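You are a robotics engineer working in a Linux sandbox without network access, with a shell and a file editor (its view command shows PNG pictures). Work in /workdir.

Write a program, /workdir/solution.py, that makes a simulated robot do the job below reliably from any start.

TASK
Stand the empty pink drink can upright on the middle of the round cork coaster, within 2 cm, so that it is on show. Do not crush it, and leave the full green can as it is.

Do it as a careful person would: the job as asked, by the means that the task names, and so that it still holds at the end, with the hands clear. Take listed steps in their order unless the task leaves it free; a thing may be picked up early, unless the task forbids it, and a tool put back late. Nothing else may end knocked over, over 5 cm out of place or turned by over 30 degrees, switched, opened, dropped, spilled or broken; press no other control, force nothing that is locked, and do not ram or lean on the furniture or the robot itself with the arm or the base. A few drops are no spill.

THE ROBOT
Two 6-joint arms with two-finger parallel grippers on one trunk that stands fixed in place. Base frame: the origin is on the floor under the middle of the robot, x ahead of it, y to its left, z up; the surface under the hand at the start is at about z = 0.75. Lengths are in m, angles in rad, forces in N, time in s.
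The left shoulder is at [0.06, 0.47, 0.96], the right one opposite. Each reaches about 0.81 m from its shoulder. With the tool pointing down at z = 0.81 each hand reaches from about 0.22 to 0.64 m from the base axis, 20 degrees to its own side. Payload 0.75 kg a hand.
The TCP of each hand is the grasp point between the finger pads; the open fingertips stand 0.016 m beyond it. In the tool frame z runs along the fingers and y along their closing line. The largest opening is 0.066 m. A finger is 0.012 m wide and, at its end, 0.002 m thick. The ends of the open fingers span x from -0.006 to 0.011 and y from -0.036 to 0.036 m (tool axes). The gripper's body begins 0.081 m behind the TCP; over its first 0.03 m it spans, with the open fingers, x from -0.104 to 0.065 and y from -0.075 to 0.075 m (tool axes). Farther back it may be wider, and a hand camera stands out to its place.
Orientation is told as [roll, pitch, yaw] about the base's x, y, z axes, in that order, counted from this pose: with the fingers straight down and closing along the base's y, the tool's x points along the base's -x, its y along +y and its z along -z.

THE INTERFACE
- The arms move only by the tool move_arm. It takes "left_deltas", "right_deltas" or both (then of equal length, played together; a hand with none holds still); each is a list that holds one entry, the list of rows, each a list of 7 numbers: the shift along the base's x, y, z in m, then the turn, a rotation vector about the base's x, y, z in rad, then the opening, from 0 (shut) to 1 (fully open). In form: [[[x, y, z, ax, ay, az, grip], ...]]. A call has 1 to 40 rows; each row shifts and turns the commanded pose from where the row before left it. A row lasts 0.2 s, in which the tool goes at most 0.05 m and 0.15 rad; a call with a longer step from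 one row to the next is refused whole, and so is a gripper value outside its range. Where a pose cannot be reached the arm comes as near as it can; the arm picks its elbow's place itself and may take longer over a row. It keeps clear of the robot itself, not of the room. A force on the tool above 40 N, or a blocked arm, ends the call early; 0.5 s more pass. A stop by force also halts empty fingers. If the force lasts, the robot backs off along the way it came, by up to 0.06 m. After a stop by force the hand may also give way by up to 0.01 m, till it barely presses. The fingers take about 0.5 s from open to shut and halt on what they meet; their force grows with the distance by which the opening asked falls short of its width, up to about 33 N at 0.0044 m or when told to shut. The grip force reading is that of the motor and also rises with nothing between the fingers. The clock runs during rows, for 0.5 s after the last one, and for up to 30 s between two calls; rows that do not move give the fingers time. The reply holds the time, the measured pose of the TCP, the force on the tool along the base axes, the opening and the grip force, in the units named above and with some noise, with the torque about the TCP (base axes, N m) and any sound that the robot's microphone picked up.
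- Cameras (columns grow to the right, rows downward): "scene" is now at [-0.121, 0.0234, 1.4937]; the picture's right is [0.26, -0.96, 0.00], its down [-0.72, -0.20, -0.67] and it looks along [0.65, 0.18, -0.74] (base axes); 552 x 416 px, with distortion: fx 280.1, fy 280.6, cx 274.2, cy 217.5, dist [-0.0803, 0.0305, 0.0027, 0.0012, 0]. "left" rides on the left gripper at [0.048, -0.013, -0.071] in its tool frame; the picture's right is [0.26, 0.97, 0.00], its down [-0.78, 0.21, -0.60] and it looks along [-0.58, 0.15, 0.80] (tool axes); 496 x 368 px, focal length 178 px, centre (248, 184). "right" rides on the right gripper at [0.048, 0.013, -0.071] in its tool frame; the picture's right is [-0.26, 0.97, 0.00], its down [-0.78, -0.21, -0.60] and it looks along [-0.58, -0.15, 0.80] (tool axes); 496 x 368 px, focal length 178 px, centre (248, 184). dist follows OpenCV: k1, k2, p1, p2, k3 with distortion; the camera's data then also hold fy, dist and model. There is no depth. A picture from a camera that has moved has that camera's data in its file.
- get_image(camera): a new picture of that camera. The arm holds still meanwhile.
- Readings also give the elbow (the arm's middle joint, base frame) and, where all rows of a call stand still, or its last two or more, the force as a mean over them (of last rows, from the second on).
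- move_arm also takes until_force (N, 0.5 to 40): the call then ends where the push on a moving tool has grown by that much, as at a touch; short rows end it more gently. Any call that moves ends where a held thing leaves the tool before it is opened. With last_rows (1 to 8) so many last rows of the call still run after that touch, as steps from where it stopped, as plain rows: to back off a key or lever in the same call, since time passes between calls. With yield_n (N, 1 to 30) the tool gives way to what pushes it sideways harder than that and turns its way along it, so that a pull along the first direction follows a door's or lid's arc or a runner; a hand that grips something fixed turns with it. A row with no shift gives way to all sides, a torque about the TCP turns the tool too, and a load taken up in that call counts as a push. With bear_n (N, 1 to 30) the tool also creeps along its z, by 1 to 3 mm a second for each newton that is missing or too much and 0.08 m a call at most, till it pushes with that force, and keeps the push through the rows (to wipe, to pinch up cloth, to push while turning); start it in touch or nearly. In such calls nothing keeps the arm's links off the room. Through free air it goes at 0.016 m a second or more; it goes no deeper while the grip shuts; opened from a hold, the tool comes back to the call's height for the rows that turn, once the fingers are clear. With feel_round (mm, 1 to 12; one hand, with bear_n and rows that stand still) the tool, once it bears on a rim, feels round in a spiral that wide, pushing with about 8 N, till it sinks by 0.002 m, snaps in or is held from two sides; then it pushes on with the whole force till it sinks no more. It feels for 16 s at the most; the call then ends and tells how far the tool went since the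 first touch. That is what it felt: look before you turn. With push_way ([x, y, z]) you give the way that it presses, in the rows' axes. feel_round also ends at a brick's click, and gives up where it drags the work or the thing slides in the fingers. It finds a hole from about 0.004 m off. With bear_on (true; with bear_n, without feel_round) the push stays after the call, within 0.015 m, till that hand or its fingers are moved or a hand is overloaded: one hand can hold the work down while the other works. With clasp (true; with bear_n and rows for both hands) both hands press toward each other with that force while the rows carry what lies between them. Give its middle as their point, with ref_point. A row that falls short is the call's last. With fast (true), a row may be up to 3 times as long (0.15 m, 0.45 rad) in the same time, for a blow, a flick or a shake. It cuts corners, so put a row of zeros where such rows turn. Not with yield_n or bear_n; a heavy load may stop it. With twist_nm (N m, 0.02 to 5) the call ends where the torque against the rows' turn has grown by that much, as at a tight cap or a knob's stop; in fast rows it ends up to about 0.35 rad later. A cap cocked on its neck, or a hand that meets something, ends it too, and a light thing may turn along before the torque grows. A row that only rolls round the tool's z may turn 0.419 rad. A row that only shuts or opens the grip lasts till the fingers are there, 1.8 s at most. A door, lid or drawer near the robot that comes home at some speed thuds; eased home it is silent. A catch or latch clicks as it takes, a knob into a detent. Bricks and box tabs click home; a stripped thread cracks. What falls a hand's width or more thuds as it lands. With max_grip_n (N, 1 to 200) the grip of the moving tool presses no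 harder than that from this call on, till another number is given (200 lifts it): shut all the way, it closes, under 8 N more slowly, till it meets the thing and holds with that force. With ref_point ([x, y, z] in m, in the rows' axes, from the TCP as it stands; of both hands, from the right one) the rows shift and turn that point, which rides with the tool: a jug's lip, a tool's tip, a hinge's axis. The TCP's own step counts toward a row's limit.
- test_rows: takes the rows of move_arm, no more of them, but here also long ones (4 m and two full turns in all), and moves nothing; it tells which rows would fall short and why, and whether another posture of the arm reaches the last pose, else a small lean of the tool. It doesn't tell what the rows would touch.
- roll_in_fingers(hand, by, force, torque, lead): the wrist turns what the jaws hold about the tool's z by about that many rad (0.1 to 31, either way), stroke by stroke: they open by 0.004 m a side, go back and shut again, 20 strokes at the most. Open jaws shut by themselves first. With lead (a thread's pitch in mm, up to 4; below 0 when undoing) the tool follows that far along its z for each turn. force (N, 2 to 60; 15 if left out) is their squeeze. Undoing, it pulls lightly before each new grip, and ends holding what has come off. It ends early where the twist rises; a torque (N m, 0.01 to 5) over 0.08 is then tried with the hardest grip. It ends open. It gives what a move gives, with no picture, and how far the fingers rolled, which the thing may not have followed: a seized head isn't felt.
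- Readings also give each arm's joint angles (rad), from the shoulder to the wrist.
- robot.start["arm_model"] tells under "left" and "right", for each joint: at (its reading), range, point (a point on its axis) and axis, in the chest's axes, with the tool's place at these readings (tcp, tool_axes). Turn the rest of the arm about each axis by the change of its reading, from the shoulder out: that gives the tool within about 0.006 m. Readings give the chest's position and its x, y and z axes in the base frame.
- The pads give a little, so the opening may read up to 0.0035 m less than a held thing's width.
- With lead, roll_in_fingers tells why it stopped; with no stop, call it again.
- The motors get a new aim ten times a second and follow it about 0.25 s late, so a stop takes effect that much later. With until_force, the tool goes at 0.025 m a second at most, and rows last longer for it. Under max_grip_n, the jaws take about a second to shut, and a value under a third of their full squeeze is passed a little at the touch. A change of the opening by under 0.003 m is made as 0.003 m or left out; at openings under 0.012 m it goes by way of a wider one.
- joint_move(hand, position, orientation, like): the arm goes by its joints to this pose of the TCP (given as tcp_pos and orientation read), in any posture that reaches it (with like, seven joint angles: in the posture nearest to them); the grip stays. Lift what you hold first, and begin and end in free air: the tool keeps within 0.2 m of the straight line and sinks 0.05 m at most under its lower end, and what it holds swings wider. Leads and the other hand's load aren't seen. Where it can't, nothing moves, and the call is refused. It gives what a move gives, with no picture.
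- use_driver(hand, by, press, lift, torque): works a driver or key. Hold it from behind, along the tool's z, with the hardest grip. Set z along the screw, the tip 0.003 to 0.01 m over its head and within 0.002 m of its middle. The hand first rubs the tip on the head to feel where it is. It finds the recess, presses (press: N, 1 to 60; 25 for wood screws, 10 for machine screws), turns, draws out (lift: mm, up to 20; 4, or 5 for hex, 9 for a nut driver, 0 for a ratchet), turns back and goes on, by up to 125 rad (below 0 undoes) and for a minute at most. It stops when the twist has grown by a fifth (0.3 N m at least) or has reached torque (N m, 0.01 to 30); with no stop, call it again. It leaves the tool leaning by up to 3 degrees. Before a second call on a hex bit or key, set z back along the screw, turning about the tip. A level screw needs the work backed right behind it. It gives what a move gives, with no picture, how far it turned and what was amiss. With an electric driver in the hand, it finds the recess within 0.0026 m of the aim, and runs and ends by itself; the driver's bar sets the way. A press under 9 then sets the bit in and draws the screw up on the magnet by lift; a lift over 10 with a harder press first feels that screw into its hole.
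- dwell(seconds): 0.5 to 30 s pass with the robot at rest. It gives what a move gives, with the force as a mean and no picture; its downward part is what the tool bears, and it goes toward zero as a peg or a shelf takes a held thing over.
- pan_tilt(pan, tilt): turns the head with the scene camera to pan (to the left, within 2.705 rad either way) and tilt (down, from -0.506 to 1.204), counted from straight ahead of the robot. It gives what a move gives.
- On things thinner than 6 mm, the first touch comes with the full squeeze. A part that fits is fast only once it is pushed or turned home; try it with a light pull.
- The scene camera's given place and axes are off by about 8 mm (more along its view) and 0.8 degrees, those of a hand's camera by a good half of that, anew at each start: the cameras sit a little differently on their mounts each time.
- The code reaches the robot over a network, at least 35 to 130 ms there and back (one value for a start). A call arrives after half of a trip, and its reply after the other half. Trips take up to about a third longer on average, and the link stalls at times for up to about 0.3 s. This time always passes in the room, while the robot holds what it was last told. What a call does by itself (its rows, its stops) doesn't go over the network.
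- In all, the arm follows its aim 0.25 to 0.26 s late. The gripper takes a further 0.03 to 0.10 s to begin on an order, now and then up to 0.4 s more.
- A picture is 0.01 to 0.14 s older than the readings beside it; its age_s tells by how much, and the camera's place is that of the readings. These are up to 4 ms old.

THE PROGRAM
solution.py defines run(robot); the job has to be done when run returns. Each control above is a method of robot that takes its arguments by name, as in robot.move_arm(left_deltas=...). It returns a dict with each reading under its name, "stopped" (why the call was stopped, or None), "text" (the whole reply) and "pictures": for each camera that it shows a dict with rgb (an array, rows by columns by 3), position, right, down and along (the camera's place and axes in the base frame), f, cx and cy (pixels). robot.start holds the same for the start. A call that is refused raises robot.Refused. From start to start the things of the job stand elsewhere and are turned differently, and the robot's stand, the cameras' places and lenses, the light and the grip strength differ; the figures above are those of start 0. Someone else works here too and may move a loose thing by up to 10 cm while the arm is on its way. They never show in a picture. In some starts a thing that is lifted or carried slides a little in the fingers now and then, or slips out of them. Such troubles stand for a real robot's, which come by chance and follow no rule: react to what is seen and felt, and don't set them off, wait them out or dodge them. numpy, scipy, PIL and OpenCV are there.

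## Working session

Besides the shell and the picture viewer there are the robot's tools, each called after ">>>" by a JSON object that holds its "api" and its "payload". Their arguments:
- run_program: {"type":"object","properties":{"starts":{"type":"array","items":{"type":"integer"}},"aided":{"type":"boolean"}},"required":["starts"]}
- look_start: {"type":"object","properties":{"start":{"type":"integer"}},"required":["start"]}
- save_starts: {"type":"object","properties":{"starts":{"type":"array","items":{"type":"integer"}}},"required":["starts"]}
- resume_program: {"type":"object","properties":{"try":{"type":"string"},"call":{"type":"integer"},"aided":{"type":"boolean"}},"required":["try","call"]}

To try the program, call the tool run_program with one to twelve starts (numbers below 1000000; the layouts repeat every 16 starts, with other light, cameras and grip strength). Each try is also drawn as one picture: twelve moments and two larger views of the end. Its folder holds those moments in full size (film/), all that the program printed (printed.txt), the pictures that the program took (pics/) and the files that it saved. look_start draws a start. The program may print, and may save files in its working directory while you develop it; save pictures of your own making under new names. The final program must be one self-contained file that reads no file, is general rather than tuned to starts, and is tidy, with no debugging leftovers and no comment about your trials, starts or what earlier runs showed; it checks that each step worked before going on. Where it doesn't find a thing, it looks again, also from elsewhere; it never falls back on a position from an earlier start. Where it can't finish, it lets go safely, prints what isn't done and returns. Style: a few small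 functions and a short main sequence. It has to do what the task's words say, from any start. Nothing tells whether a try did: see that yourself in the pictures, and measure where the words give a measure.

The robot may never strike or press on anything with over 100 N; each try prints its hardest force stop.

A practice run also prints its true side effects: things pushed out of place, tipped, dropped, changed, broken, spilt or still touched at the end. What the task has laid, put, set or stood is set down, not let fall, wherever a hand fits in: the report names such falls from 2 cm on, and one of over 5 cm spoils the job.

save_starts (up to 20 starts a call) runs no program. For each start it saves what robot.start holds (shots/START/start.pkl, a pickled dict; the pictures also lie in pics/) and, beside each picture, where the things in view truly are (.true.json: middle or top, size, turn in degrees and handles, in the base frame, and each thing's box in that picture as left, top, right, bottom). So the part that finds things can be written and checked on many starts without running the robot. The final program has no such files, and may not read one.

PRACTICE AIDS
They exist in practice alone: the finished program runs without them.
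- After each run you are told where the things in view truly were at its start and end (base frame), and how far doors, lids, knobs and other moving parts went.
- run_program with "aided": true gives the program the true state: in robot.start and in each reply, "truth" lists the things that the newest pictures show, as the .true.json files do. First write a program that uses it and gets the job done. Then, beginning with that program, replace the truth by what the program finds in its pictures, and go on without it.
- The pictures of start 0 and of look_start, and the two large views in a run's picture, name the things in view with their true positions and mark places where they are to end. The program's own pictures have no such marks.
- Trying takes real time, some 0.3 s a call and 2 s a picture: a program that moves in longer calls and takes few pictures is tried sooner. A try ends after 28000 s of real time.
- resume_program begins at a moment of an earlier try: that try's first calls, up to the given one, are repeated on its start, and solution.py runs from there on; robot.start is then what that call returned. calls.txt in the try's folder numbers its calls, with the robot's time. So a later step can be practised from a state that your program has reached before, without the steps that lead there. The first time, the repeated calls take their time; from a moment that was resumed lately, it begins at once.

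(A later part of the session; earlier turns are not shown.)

View /workdir/runs/034_start1020/film.png

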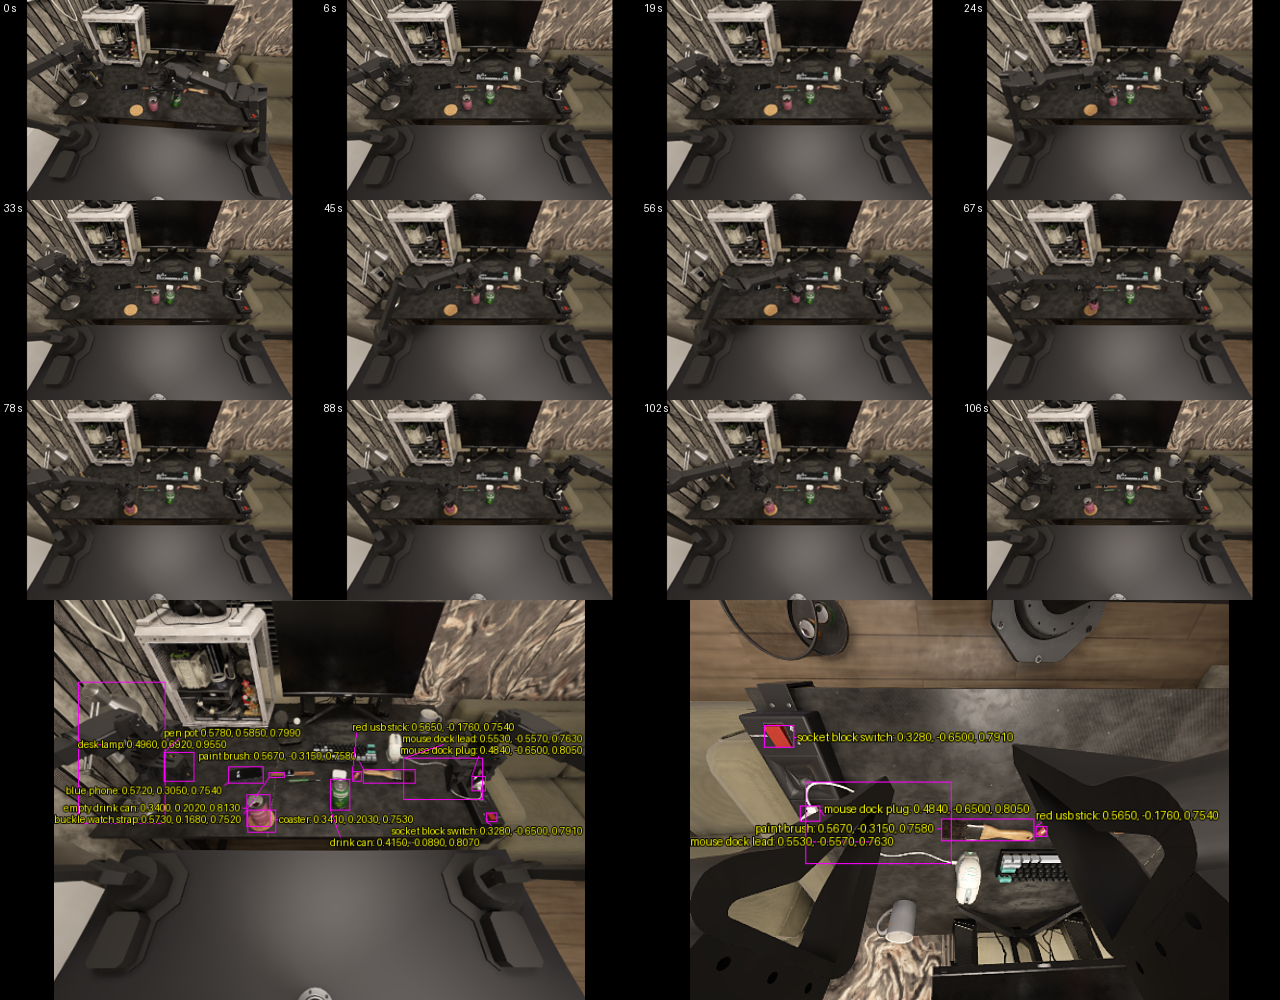

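```bash
cd /workdir && cat solution.py
```

```text
"""Stand the empty pink can on the middle of the cork coaster.

The can is barely narrower than the open jaws and its tapered neck gives no hold. So each hand
camera is calibrated on its own fingers and steers them down either side of the can's wall.
"""
from collections import namedtuple
from functools import partial

import cv2
import numpy as np
from scipy.ndimage import gaussian_filter, map_coordinates
from scipy.optimize import least_squares
from scipy.spatial.transform import Rotation

DESK = 0.75
UP = np.array([0.0, 0.0, 1.0])
CAN_RADIUS, CAN_HEIGHT = 0.033, 0.115
PINK_BAND, GREEN_BAND = (0.004, 0.102), (0.004, 0.115)      # heights between which the cans are coloured
COASTER_RADIUS, COASTER_HEIGHT = 0.05, 0.006

SHOULDER = {"left": np.array([0.06, 0.47]), "right": np.array([0.06, -0.47])}
WRIST_REACH, WRIST_TO_TIP = 0.55, 0.218
TOOL_DOWN = np.diag([-1.0, 1.0, -1.0])
# Ways to hold the tool: leaning outward, which lengthens the reach, and turned off the line from the shoulder.
LEAN, TURN = np.reshape(np.meshgrid(np.arange(0.15, 0.91, 0.05), [0, -0.4, 0.4, -0.8, 0.8]), (2, -1))
ATTITUDES = Rotation.from_euler("yz", np.c_[-LEAN, TURN]).as_matrix() @ TOOL_DOWN

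# The gripper in tool axes: the middle between its tips, the +y finger's corners with the jaws shut,
# and the points of fingers and camera that stand out most with the jaws open.
TIP = np.array([0.002, 0.0, 0.018])
FINGER = np.array([[0.0152, 0.0156, -0.0188], [0.0069, 0.0009, 0.0187],
                   [-0.0028, 0.0002, 0.0171], [-0.0221, 0.0054, -0.0389]])
BULGES = np.array([[x, side * y, z] for side in (1, -1) for x, y, z in
                   [(0.015, 0.05, -0.019), (-0.015, 0.05, -0.019), (0.03, 0.065, -0.05), (0.064, 0.02, -0.058)]])
OPEN_GAP, LEAST_HELD_GAP = 0.066, 0.058

GRIP_FORCE, NIP_FORCES = 5, (1, 7, 1, 10, 1, 13, 1)     # all too weak to dent the empty can
LEAST_DEPTH, GRIP_DEPTH, MOST_DEPTH = 0.03, 0.043, 0.07     # fingertips below the can's top
CARRY_HEIGHT = 0.019                # clears flat things; the can would not fall far
STRIDE = 0.03                       # between looks; too short to pull over a can that has slid down
TOLERANCE = 0.011                   # accepted distance from the coaster's middle

Pose = namedtuple("Pose", "foot axis")      # middle of a thing's underside, and its own up
Thing = namedtuple("Thing", "name colour purity outline sway least_score least_match")


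class Setback(Exception):
    """A step did not work; the hand lets go and the job starts again with a new look."""


def unit(v):
    return v / np.linalg.norm(v, axis=-1, keepdims=True)


def apart(a, b):
    """Distance along the desk."""
    return np.linalg.norm(a[..., :2] - b[..., :2], axis=-1)


# ---------------------------------------------------------------------------- seeing

class View:
    """A picture, its camera, and which of its pixels are not hidden."""

    def __init__(self, picture, position=None, axes=None):
        self.rgb = gaussian_filter(picture["rgb"].astype(float), (0.7, 0.7, 0))
        self.position = np.array(picture["position"]) if position is None else position
        self.axes = np.array([picture[k] for k in ("right", "down", "along")]) if axes is None else axes
        self.focal = np.array([picture["f"], picture.get("fy", picture["f"])])
        self.centre = np.array([picture["cx"], picture["cy"]]) - 0.5
        self.dist = picture.get("dist", np.zeros(5))
        self.visible = np.pad(np.ones(np.array(self.rgb.shape[:2]) - 6), 3)

    def project(self, points):
        q = (points - self.position) @ self.axes.T
        x, y = np.moveaxis(q[..., :2] / np.maximum(q[..., 2:], 1e-3), -1, 0)
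        k1, k2, p1, p2, k3 = self.dist
        r2 = x * x + y * y
        k = 1 + r2 * (k1 + r2 * (k2 + r2 * k3))
        bent = [x * k + 2 * p1 * x * y + p2 * (r2 + 2 * x * x), y * k + 2 * p2 * x * y + p1 * (r2 + 2 * y * y)]
        return np.stack(bent, -1) * self.focal + self.centre

    def hide(self, pixels, margin):
        hull = [cv2.convexHull(np.clip(pixels, -3000, 3000).round().astype(np.int32).reshape(-1, 2))]
        cv2.fillPoly(self.visible, hull, 0)
        cv2.polylines(self.visible, hull, True, 0, 2 * margin)

    def hide_can(self, can):
        rings = [circle(can.foot + h * can.axis, can.axis, CAN_RADIUS) for h in (0, CAN_HEIGHT - 0.005)]
        self.hide(self.project(np.array(rings)), 2)


def circle(middle, axis, radius):
    """Four arcs of points round an axis, anticlockwise seen from its end."""
    first = unit(np.cross([0, 1, 0], axis))
    angle = np.linspace(0, 2 * np.pi, 64, endpoint=False).reshape(4, 16, 1)
    return middle[..., None, None, :] + radius * (np.cos(angle) * first + np.sin(angle) * np.cross(axis, first))


def coaster_outline(view, foot, axis):
    return view.project(circle(foot + 0.8 * COASTER_HEIGHT * axis, axis, COASTER_RADIUS))[..., ::-1, :]


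def can_outline(band, view, foot, axis):
    """Border of a can's coloured wall in the picture: upper arc, side, lower arc, side."""
    foot = foot[..., None, None, :]
    towards = view.position - foot
    towards = towards - (towards @ axis)[..., None] * axis
    distance = np.linalg.norm(towards, axis=-1, keepdims=True)
    t, one = np.linspace(-0.95, 0.95, 16), np.ones(16)
    angle = np.array([t, one, -t, -one])[..., None] * np.arccos(np.minimum(CAN_RADIUS / distance, 0.99))
    height = np.interp(np.array([one, -t, -one, t]), [-1, 1], band)[..., None]
    radial = (np.cos(angle) * towards + np.sin(angle) * np.cross(axis, towards)) / distance
    return view.project(foot + CAN_RADIUS * radial + height * axis)


def finger_outline(view, shift, turn):
    """Edges of the open fingers in a view given in tool axes, with its camera shifted and turned."""
    corners = FINGER + [0, OPEN_GAP / 2, 0]
    t = np.linspace(0.04, 0.94, 12)[:, None]
    edges = np.array([a + t * (b - a) for a, b in zip(corners[1:], corners[:-1])])
    edges = np.concatenate([edges, edges[:, ::-1] * [1, -1, 1]])
    rays = edges - view.position - shift[..., None, None, :]
    return view.project(view.position + rays @ Rotation.from_rotvec(turn).as_matrix())


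PINK_CAN = Thing("pink can", lambda r, g, b: np.minimum(r + b - 2 * g, 1.5 * (r - g)), 0.07,
                 partial(can_outline, PINK_BAND), 0.06, 0.3, 0.6)
GREEN_CAN = Thing("green can", lambda r, g, b: 2 * (g - np.maximum(r, b)), 0.1,
                  partial(can_outline, GREEN_BAND), 0.06, 0.25, 0.0)
COASTER = Thing("coaster", lambda r, g, b: np.minimum(r - b, 2 * (g - b)) * r / 400, 0.025,
                coaster_outline, 0.015, 0.6, 0.8)


def sample(image, pixels):
    return map_coordinates(image, [pixels[..., 1], pixels[..., 0]], order=1)


def outward(curves):
    along = unit(np.gradient(curves, axis=-2) + 1e-9)
    return np.stack([along[..., 1], -along[..., 0]], -1)


def fit_edges(image, visible, outline, guess, prior, spread, reaches, contrast):
    """Adjust parameters until outline(parameters) lies on edges that are bright on the inside.

    Returns them, with the share of the visible outline that found its edge.
    """
    for reach in reaches:
        curves = outline(guess)
        pixels, out = curves.reshape(-1, 1, 2), outward(curves).reshape(-1, 1, 2)
        probes = pixels + np.arange(-reach, reach + 0.1, 0.2)[:, None] * out
        step = (sample(image, probes - out) - sample(image, probes + out)) * (sample(visible, probes) > 0.99)
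        edges = probes[np.arange(len(probes)), step.argmax(1)]
        seen = sample(visible, pixels[:, 0]) > 0.99
        good = seen & (step.max(1) > contrast)

        def misses(x):
            return ((outline(x).reshape(-1, 2) - edges) * out[:, 0]).sum(1)[good]

        guess = least_squares(lambda x: np.r_[2 * misses(x), (x - prior) / spread], guess, x_scale=spread,
                              loss="soft_l1" if reach > 3 else "cauchy").x
    return guess, np.sum(np.abs(misses(guess)) < 1) / max(seen.sum(), 0.3 * len(seen))


def grid(middle, xs, ys, zs=(0,)):
    return middle + np.stack(np.meshgrid(xs, ys, zs), -1).reshape(-1, 3)


def calibrate(view, darkness, so_far):
    """How a hand's camera is shifted and turned on its mount, as the edges of the open fingers tell."""
    steps = 0.0016 * np.arange(-10, 11)
    shifts = grid(0, steps, steps, steps)
    curves = finger_outline(view, shifts, np.zeros(3))
    out = 2 * outward(curves)
    score = np.clip(sample(darkness, curves - out) - sample(darkness, curves + out), -0.3, 0.3).mean((1, 2))
    fits = [fit_edges(darkness, view.visible, lambda x: finger_outline(view, x[:3], x[3:]), guess, np.zeros(6),
                      np.repeat([0.005, 0.006], 3), (3, 2, 1.5), 0.03)
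            for guess in (np.r_[shifts[score.argmax()], 0, 0, 0], so_far)]
    return max(fits, key=lambda fit: fit[1])[0]


def search(view, thing, feet, axis):
    """Of the given places, that where the thing's outline has most of its colour inside and least outside."""
    colour = thing.colour(*np.moveaxis(view.rgb, -1, 0))
    mask = (colour > np.maximum(thing.purity * view.rgb.sum(2), 18)).astype(float)
    curves = thing.outline(view, feet, axis)
    size = curves.std((1, 2)).mean(-1)[:, None, None, None]
    pixels, out = curves[:, :, 1::2], outward(curves)[:, :, 1::2] * size
    seen = sample(view.visible, pixels)
    fit = sum(sample(mask, pixels - k * out) - sample(mask, pixels + k * out) for k in (0.2, 0.5)) / 2
    score = (fit * seen).mean((1, 2)) / np.maximum(seen.mean((1, 2)), 0.4)
    return feet[score.argmax()], score.max(), colour


def find(view, thing):
    """A thing that stands anywhere on the desk, roughly; None if this view doesn't show it."""
    feet = grid(DESK * UP, np.arange(0.2, 0.75, 0.008), np.arange(-0.6, 0.6, 0.008))
    foot, score, colour = search(view, thing, feet, UP)
    if thing is GREEN_CAN:          # its label breaks up the outline
        return Pose(foot, UP) if score > thing.least_score else None
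    xy, matched = fit_edges(colour, view.visible, lambda x: thing.outline(view, np.r_[x, DESK], UP),
                            foot[:2], foot[:2], np.full(2, 0.02), (3, 2), 5)
    return Pose(np.r_[xy, DESK], UP) if score > (0.35 if matched > 0.5 else 0.55) else None


def measure(view, thing, expected, within, sink=0.0):
    """The exact pose of a thing near where it is expected, or up to `sink` lower; None if not seen."""
    steps = np.arange(-within, within + 1e-6, 0.005)
    feet = grid(expected.foot, steps, steps, -np.arange(0, sink + 1e-6, 0.005))
    foot, score, colour = search(view, thing, feet, expected.axis)
    guesses = [np.r_[start, expected.axis[:2] / expected.axis[2]] for start in (foot, expected.foot)]
    fits = [fit_edges(colour, view.visible, lambda x: thing.outline(view, x[:3], unit(np.r_[x[3:], 1])), guess, guess,
                      np.r_[0.03, 0.03, 0.012, thing.sway, thing.sway], (10, 6, 4, 2, 2), 5) for guess in guesses]
    x, matched = max(fits, key=lambda fit: fit[1])
    pose = Pose(x[:3], unit(np.r_[x[3:], 1]))
    likely = np.linalg.norm(pose.axis - expected.axis) < 6 * thing.sway
    return pose if likely and score > thing.least_score and matched > thing.least_match else None


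# ---------------------------------------------------------------------------- moving

def turn_between(a, b):
    return Rotation.from_matrix(b @ a.T).as_rotvec()


def tilting(a, b):
    """The shortest rotation that takes direction a to direction b."""
    return Rotation.align_vectors([b], [a])[0].as_matrix()


class Hand:
    """One arm with its gripper and camera. Places are those of the point between the fingertips."""

    def __init__(self, robot, side):
        self.robot, self.side, self.shoulder = robot, side, SHOULDER[side]
        self.opening, self.finger_pictures = 1.0, []
        self.times_blocked, self.disagreement = np.zeros(len(ATTITUDES)), np.zeros(3)
        self.read(robot.start)
        picture = robot.start["pictures"][side]
        given = View(picture)
        self.mount, self.mount_error = ((given.position - self.tcp) @ self.axes, given.axes @ self.axes), np.zeros(6)
        self.view(picture)

    def read(self, reply):
        self.tcp = np.array(reply[self.side + "_tcp_pos"])
        self.axes = Rotation.from_euler("xyz", reply[self.side + "_orientation"]).as_matrix() @ TOOL_DOWN
        self.tip = self.tcp + self.axes @ TIP
        self.gap = reply[self.side + "_finger_gap"]

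    def view(self, picture):
        if self.is_open():
            given = View(picture, *self.mount)
            self.finger_pictures.append(-np.log(given.rgb.mean(2) + 10))
            self.mount_error = calibrate(given, np.mean(self.finger_pictures, 0), self.mount_error)
        shift, turn = self.mount_error[:3], Rotation.from_rotvec(self.mount_error[3:]).as_matrix()
        view = View(picture, self.tcp + self.axes @ (self.mount[0] + shift), self.mount[1] @ (self.axes @ turn).T)
        for side in (1, -1):
            corners = view.project(self.tcp + (FINGER + [0, self.gap / 2, 0]) * [1, side, 1] @ self.axes.T)
            corners[[0, 3]] += 3 * (corners[[0, 3]] - corners[[1, 2]])
            view.hide(corners, 3)
        return view

    def look(self):
        return self.view(self.robot.get_image(camera=self.side)["pictures"][self.side])

    def step(self, shift=np.zeros(3), turn=np.zeros(3), pace=0.03, **options):
        """Shift and turn the tool, `pace` metres a row; tell whether that ran to its end."""
        count = int(np.clip(np.ceil(max(np.linalg.norm(shift) / pace, np.linalg.norm(turn) / 0.12)), 1, 39))
        rows = np.array([[*shift / count, *turn / count, self.opening]] * count + [[0] * 6 + [self.opening]])
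        reply = self.robot.move_arm(**{self.side + "_deltas": [rows.tolist()]}, **options)
        self.read(reply)
        return not reply["stopped"]

    def go(self, tip, axes, pace=0.03, within=0.004, tries=3):
        """Move to a pose, and again by what the joints' friction has left of the way; False if stopped."""
        for _ in range(tries):
            if not self.step(tip - axes @ TIP - self.tcp, turn_between(self.axes, axes), pace):
                return False
            if np.linalg.norm(tip - self.tip) < within and np.linalg.norm(turn_between(self.axes, axes)) < 0.02:
                break
        return True

    def set_jaws(self, opening, force=GRIP_FORCE):
        self.opening = opening
        self.step(max_grip_n=force)
        self.step()

    def is_open(self):
        return self.opening == 1 and self.gap > OPEN_GAP - 0.0007

    def open_jaws(self):
        """Opening from the can's width is so small a change that the jaws make it only after a light nip."""
        for force in NIP_FORCES:
            if not self.is_open():
                self.set_jaws(0.0, force)
                self.set_jaws(1.0)
        return self.is_open()

    def holds(self):
        return self.opening == 0 and self.gap > LEAST_HELD_GAP

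    def bearing(self, point):
        """The turn about the vertical from straight ahead to the line from the shoulder to a point."""
        away = point[:2] - self.shoulder
        return Rotation.from_euler("z", np.arctan2(away[1], away[0])).as_matrix()

    def overreach(self, point, attitude):
        """By how much the arm would be stretched beyond ease with its fingertips at a point."""
        wrist = point - WRIST_TO_TIP * (self.bearing(point) @ attitude)[..., 2]
        return np.maximum(apart(wrist, self.shoulder) - WRIST_REACH, 0)

    def park(self):
        """Go to this arm's own side, high over the cans and out of the head camera's way."""
        home = np.array([0.29, 0.85 * self.shoulder[1], DESK + 0.24])
        if np.linalg.norm(home - self.tip) > 0.03:
            self.go(home, self.bearing(home) @ TOOL_DOWN, tries=1)


# ---------------------------------------------------------------------------- planning

def views(robot, hands):
    """Views of the desk, one after another for as long as they are asked for."""
    for pan in (0.0, 0.4, -0.4):
        robot.pan_tilt(pan=pan, tilt=0.95)
        yield View(robot.get_image(camera="scene")["pictures"]["scene"])
    for hand in hands:
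        yield hand.look()


def survey(robot, hands):
    """Park the hands; find the pink can, the coaster and, if it is there, the green can."""
    for hand in hands:
        hand.park()
    can = coaster = green = None
    for view in views(robot, hands):
        seen = find(view, PINK_CAN)
        if seen:
            view.hide_can(seen)
        coaster, green = coaster or find(view, COASTER), green or find(view, GREEN_CAN)
        if seen and coaster and apart(seen.foot, coaster.foot) < COASTER_RADIUS:
            sight = view.position - seen.foot - CAN_HEIGHT / 2 * UP
            seen = Pose(seen.foot + COASTER_HEIGHT * sight / sight[2], UP)      # it stands higher than the desk
        can = can or seen
        if can and coaster and green:
            break
    if not (can and coaster):
        raise Setback("no standing pink can was found" if coaster else "the coaster was not found")
    return can, coaster, green


def best_attitude(hand, green, *feet):
    """The least awkward way for a hand to hold the can at all these places: (awkwardness, attitude)."""
    cost = LEAN + 3 * np.maximum(LEAN - 0.5, 0) + 0.15 * np.abs(TURN) + hand.times_blocked
    for foot in feet:
        tip = foot + (CAN_HEIGHT - GRIP_DEPTH) * UP
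        cost = cost + 40 * hand.overreach(tip, ATTITUDES)
        if green:
            bulges = tip + (BULGES - TIP) @ (hand.bearing(tip) @ ATTITUDES).swapaxes(1, 2)
            room = np.maximum(apart(bulges, green.foot) - CAN_RADIUS, bulges[..., 2] - DESK - CAN_HEIGHT)
            cost = cost + 2000 * np.maximum(0.025 - room.min(1), 0) ** 2
    return cost.min(), ATTITUDES[cost.argmin()]


def plan(hands, can, coaster, green):
    """The hand, its attitude and, if it can't well reach the coaster, a spot where the other takes over."""
    choices = []
    for hand, other in (hands, hands[::-1]):
        choices.append((*best_attitude(hand, green, can.foot, coaster.foot), hand, None))
        for spot in np.linspace(can.foot, coaster.foot, 20):
            if apart(spot, coaster.foot) > COASTER_RADIUS + CAN_RADIUS + 0.015 and apart(spot, can.foot) > 0.04:
                first, attitude = best_attitude(hand, green, can.foot, spot)
                second = best_attitude(other, green, spot, coaster.foot)[0]
                choices.append((max(first, second) + 0.1 * (first + second) + 0.25, attitude, hand, Pose(spot, UP)))
    _, attitude, hand, spot = min(choices, key=lambda choice: choice[0])
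    return hand, attitude, spot


# ---------------------------------------------------------------------------- the job

def depth(hand, can):
    """How far below the can's top the fingertips are."""
    return CAN_HEIGHT - (hand.tip - can.foot) @ can.axis


def has_moved(hand, before, can, first_look):
    """Whether someone has moved the can. Head and hand see it somewhat apart, but alike each time."""
    if not first_look:
        return apart(can.foot, before.foot) > 0.015
    earlier, hand.disagreement = hand.disagreement, can.foot - before.foot
    return min(apart(can.foot, before.foot), apart(hand.disagreement, earlier)) > 0.025


def straddle(hand, can, attitude):
    """Bring the open fingers down on both sides of the can's wall, looking before each step."""
    # Height of the fingertips over the can's top, and the sideways miss allowed before going lower.
    stages = [(0.07, 0.03), (0.035, 0.006), (0.012, 0.003), (-0.002, 0.0016), (-0.02, 0.003), (-GRIP_DEPTH, 0.003)]
    stage = 0
    for looks in range(20):
        height, allowed = stages[stage]
        axes = tilting(UP, can.axis) @ hand.bearing(can.foot) @ attitude
        behind = max(height - 0.03, 0) * axes[:, 0]         # from behind, the wall is seen better
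        free = hand.go(can.foot + (CAN_HEIGHT + height) * can.axis + behind, axes, 0.03 if height > 0.02 else 0.004,
                       within=max(allowed, 0.002), tries=2 if -0.01 < height < 0.05 else 1)
        before, can = can, measure(hand.look(), PINK_CAN, can, 0.14)
        if can is None or has_moved(hand, before, can, looks == 0):
            raise Setback("the can is no longer where it was")
        if not free or depth(hand, can) < -height - 0.012:
            hand.times_blocked += np.linalg.norm(ATTITUDES - attitude, axis=(1, 2)) < 0.3
            raise Setback("the hand was blocked on its way to the can")
        ahead, aside, _ = (can.foot + (CAN_HEIGHT - depth(hand, can)) * can.axis - hand.tip) @ hand.axes
        if abs(aside) < allowed and stage < len(stages) - 1:
            stage += 1
        elif abs(aside) < allowed and abs(ahead) < 0.004 and depth(hand, can) > GRIP_DEPTH - 0.005:
            return can
    raise Setback("the fingers could not be lined up with the can")


def grip(hand, can):
    """Shut the jaws gently; return where the can then is."""
    hand.set_jaws(0.0)
    can = measure(hand.look(), PINK_CAN, can, 0.01)
    if not (can and hand.holds()):
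        raise Setback("the fingers did not take hold of the can")
    return can


def move_can(hand, can, aim, pace, **accuracy):
    """Move the held can to a pose. Return where it then is, the view of it, and whether all went well."""
    held = Pose((can.foot - hand.tip) @ hand.axes, can.axis @ hand.axes)
    axes = hand.bearing(aim.foot) @ hand.bearing(can.foot).T @ tilting(can.axis, aim.axis) @ hand.axes
    arrived = hand.go(aim.foot - axes @ held.foot, axes, pace, **accuracy)
    if not arrived:
        hand.step()
    view = hand.look()
    expected = Pose(hand.tip + hand.axes @ held.foot, hand.axes @ held.axis)
    seen = measure(view, PINK_CAN, expected, 0.01, 0.025)
    if not hand.holds():
        raise Setback("the can has slipped out of the fingers")
    can = seen or expected
    view.hide_can(can)
    return can, view, arrived and seen is not None and depth(hand, can) > LEAST_DEPTH


def next_stop(start, goal, green):
    """The next point on the way, which bends round the green can."""
    way = (goal - start) * [1, 1, 0]
    stop = start + way * min(1, STRIDE / max(np.linalg.norm(way), 1e-6))
    if green and apart(stop, green.foot) < min(0.1, apart(goal, green.foot)):
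        stop = stop + unit((stop - green.foot) * [1, 1, 0]) * (0.1 - apart(stop, green.foot))
    return stop


def over_rim(can, coaster):
    """Whether the can is where it can't stand flat, partly over the coaster and partly beside it."""
    return COASTER_RADIUS - 0.018 < apart(can.foot, coaster.foot) < COASTER_RADIUS + CAN_RADIUS + 0.005


def carry(hand, can, attitude, coaster, spot, green):
    """Carry the can low over the desk to the coaster, or to the given spot, while the hold is good.

    Returns where the can is and where it is to be set down.
    """
    upright = UP if over_rim(can, coaster) else can.axis    # standing flat, it shows the true vertical
    desk = first_desk = coaster.foot[2]
    stop = can.foot
    for _ in range(30):
        can, view, well = move_can(hand, can, Pose(np.r_[stop[:2], desk + CARRY_HEIGHT], upright), 0.01)
        seen = measure(view, COASTER, Pose(np.r_[coaster.foot[:2], desk], upright), 0.14)
        if seen and apart(seen.foot, can.foot) < 0.12:
            desk = np.clip(seen.foot[2], first_desk - 0.006, first_desk + 0.006)
        coaster = seen or coaster
        goal = (spot or coaster).foot
        if can.foot[2] > desk + 0.6 * CARRY_HEIGHT:
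            stop = next_stop(can.foot, goal, green)
        too_far = hand.overreach(stop, attitude) > max(0.02, hand.overreach(can.foot, attitude) + 0.005)
        if apart(can.foot, goal) < 0.005 or (too_far or not well) and not over_rim(can, coaster):
            break
    place = goal if apart(can.foot, goal) < 0.005 else can.foot
    on_coaster = apart(place, coaster.foot) < COASTER_RADIUS
    return can, Pose(np.r_[place[:2], desk + COASTER_HEIGHT * on_coaster], upright)


def set_down(hand, can, place):
    """Lower the can slowly until it is seen to be down, or is pushed up in the fingers."""
    for height in (0.005, -0.002, -0.003):
        before = depth(hand, can)
        can, _, _ = move_can(hand, can, Pose(place.foot + height * UP, place.axis), 0.003, within=0.003, tries=2)
        if height < 0 and (can.foot[2] < place.foot[2] + 0.002 or depth(hand, can) > before + 0.002):
            break
    return can


def slide_off(hand, can):
    """Raise the open fingers off the wall of the standing can; tell whether it stayed behind.

    The can is not quite round and may stick. A twist, made while pressing it down, finds a narrower place.
    """
    tip, axes = hand.tip, hand.axes
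    for _ in range(15):
        hand.go(tip + 0.013 * can.axis, axes, 0.004, within=0.003)
        seen = measure(hand.look(), PINK_CAN, Pose(can.foot + 0.015 * UP, can.axis), 0.005, 0.015)
        if seen and seen.foot[2] > can.foot[2] + 0.006:
            hand.go(tip, axes, 0.004, within=0.003)
            if depth(hand, can) > MOST_DEPTH:
                break
            tip, axes = tip - 0.008 * can.axis, Rotation.from_rotvec(0.1 * can.axis).as_matrix() @ axes
            hand.go(tip, axes, 0.002, tries=2)
        elif depth(hand, can) > 0.008:
            tip = tip + 0.013 * can.axis
        else:
            return True
    return False


def let_go(hand, can):
    """Open the jaws and draw them up and back, clear of the cans; tell whether they came free."""
    if not hand.open_jaws() or (can and not slide_off(hand, can)):
        return False
    hand.go(hand.tip + 0.045 * (UP - hand.axes[:, 2]), hand.axes, 0.008, tries=2)
    return True


def transfer(hand, attitude, can, coaster, spot, green):
    """Take the can and stand it on the coaster or the spot. The places are those of the survey."""
    held = grip(hand, straddle(hand, can, attitude))
    shift = held.foot - can.foot        # how this arm's readings differ from the survey
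    coaster, spot, green = (thing and Pose(thing.foot + shift, UP) for thing in (coaster, spot, green))
    return set_down(hand, *carry(hand, held, attitude, coaster, spot, green))


def run(robot):
    hands = [Hand(robot, side) for side in SHOULDER]
    for rounds_left in reversed(range(9)):
        hand, placed, trouble = None, None, "the can is not on the middle of the coaster"
        try:
            can, coaster, green = survey(robot, hands)
            if apart(can.foot, coaster.foot) < TOLERANCE:
                print("The pink can stands on the middle of the coaster.")
                return
            if rounds_left:
                hand, attitude, spot = plan(hands, can, coaster, green)
                placed = transfer(hand, attitude, can, coaster, spot, green)
        except (Setback, robot.Refused) as setback:
            trouble = str(setback)
        if hand and not let_go(hand, placed):
            trouble = "the jaws do not come off the can"
            break
    print("Not done:", trouble)
```

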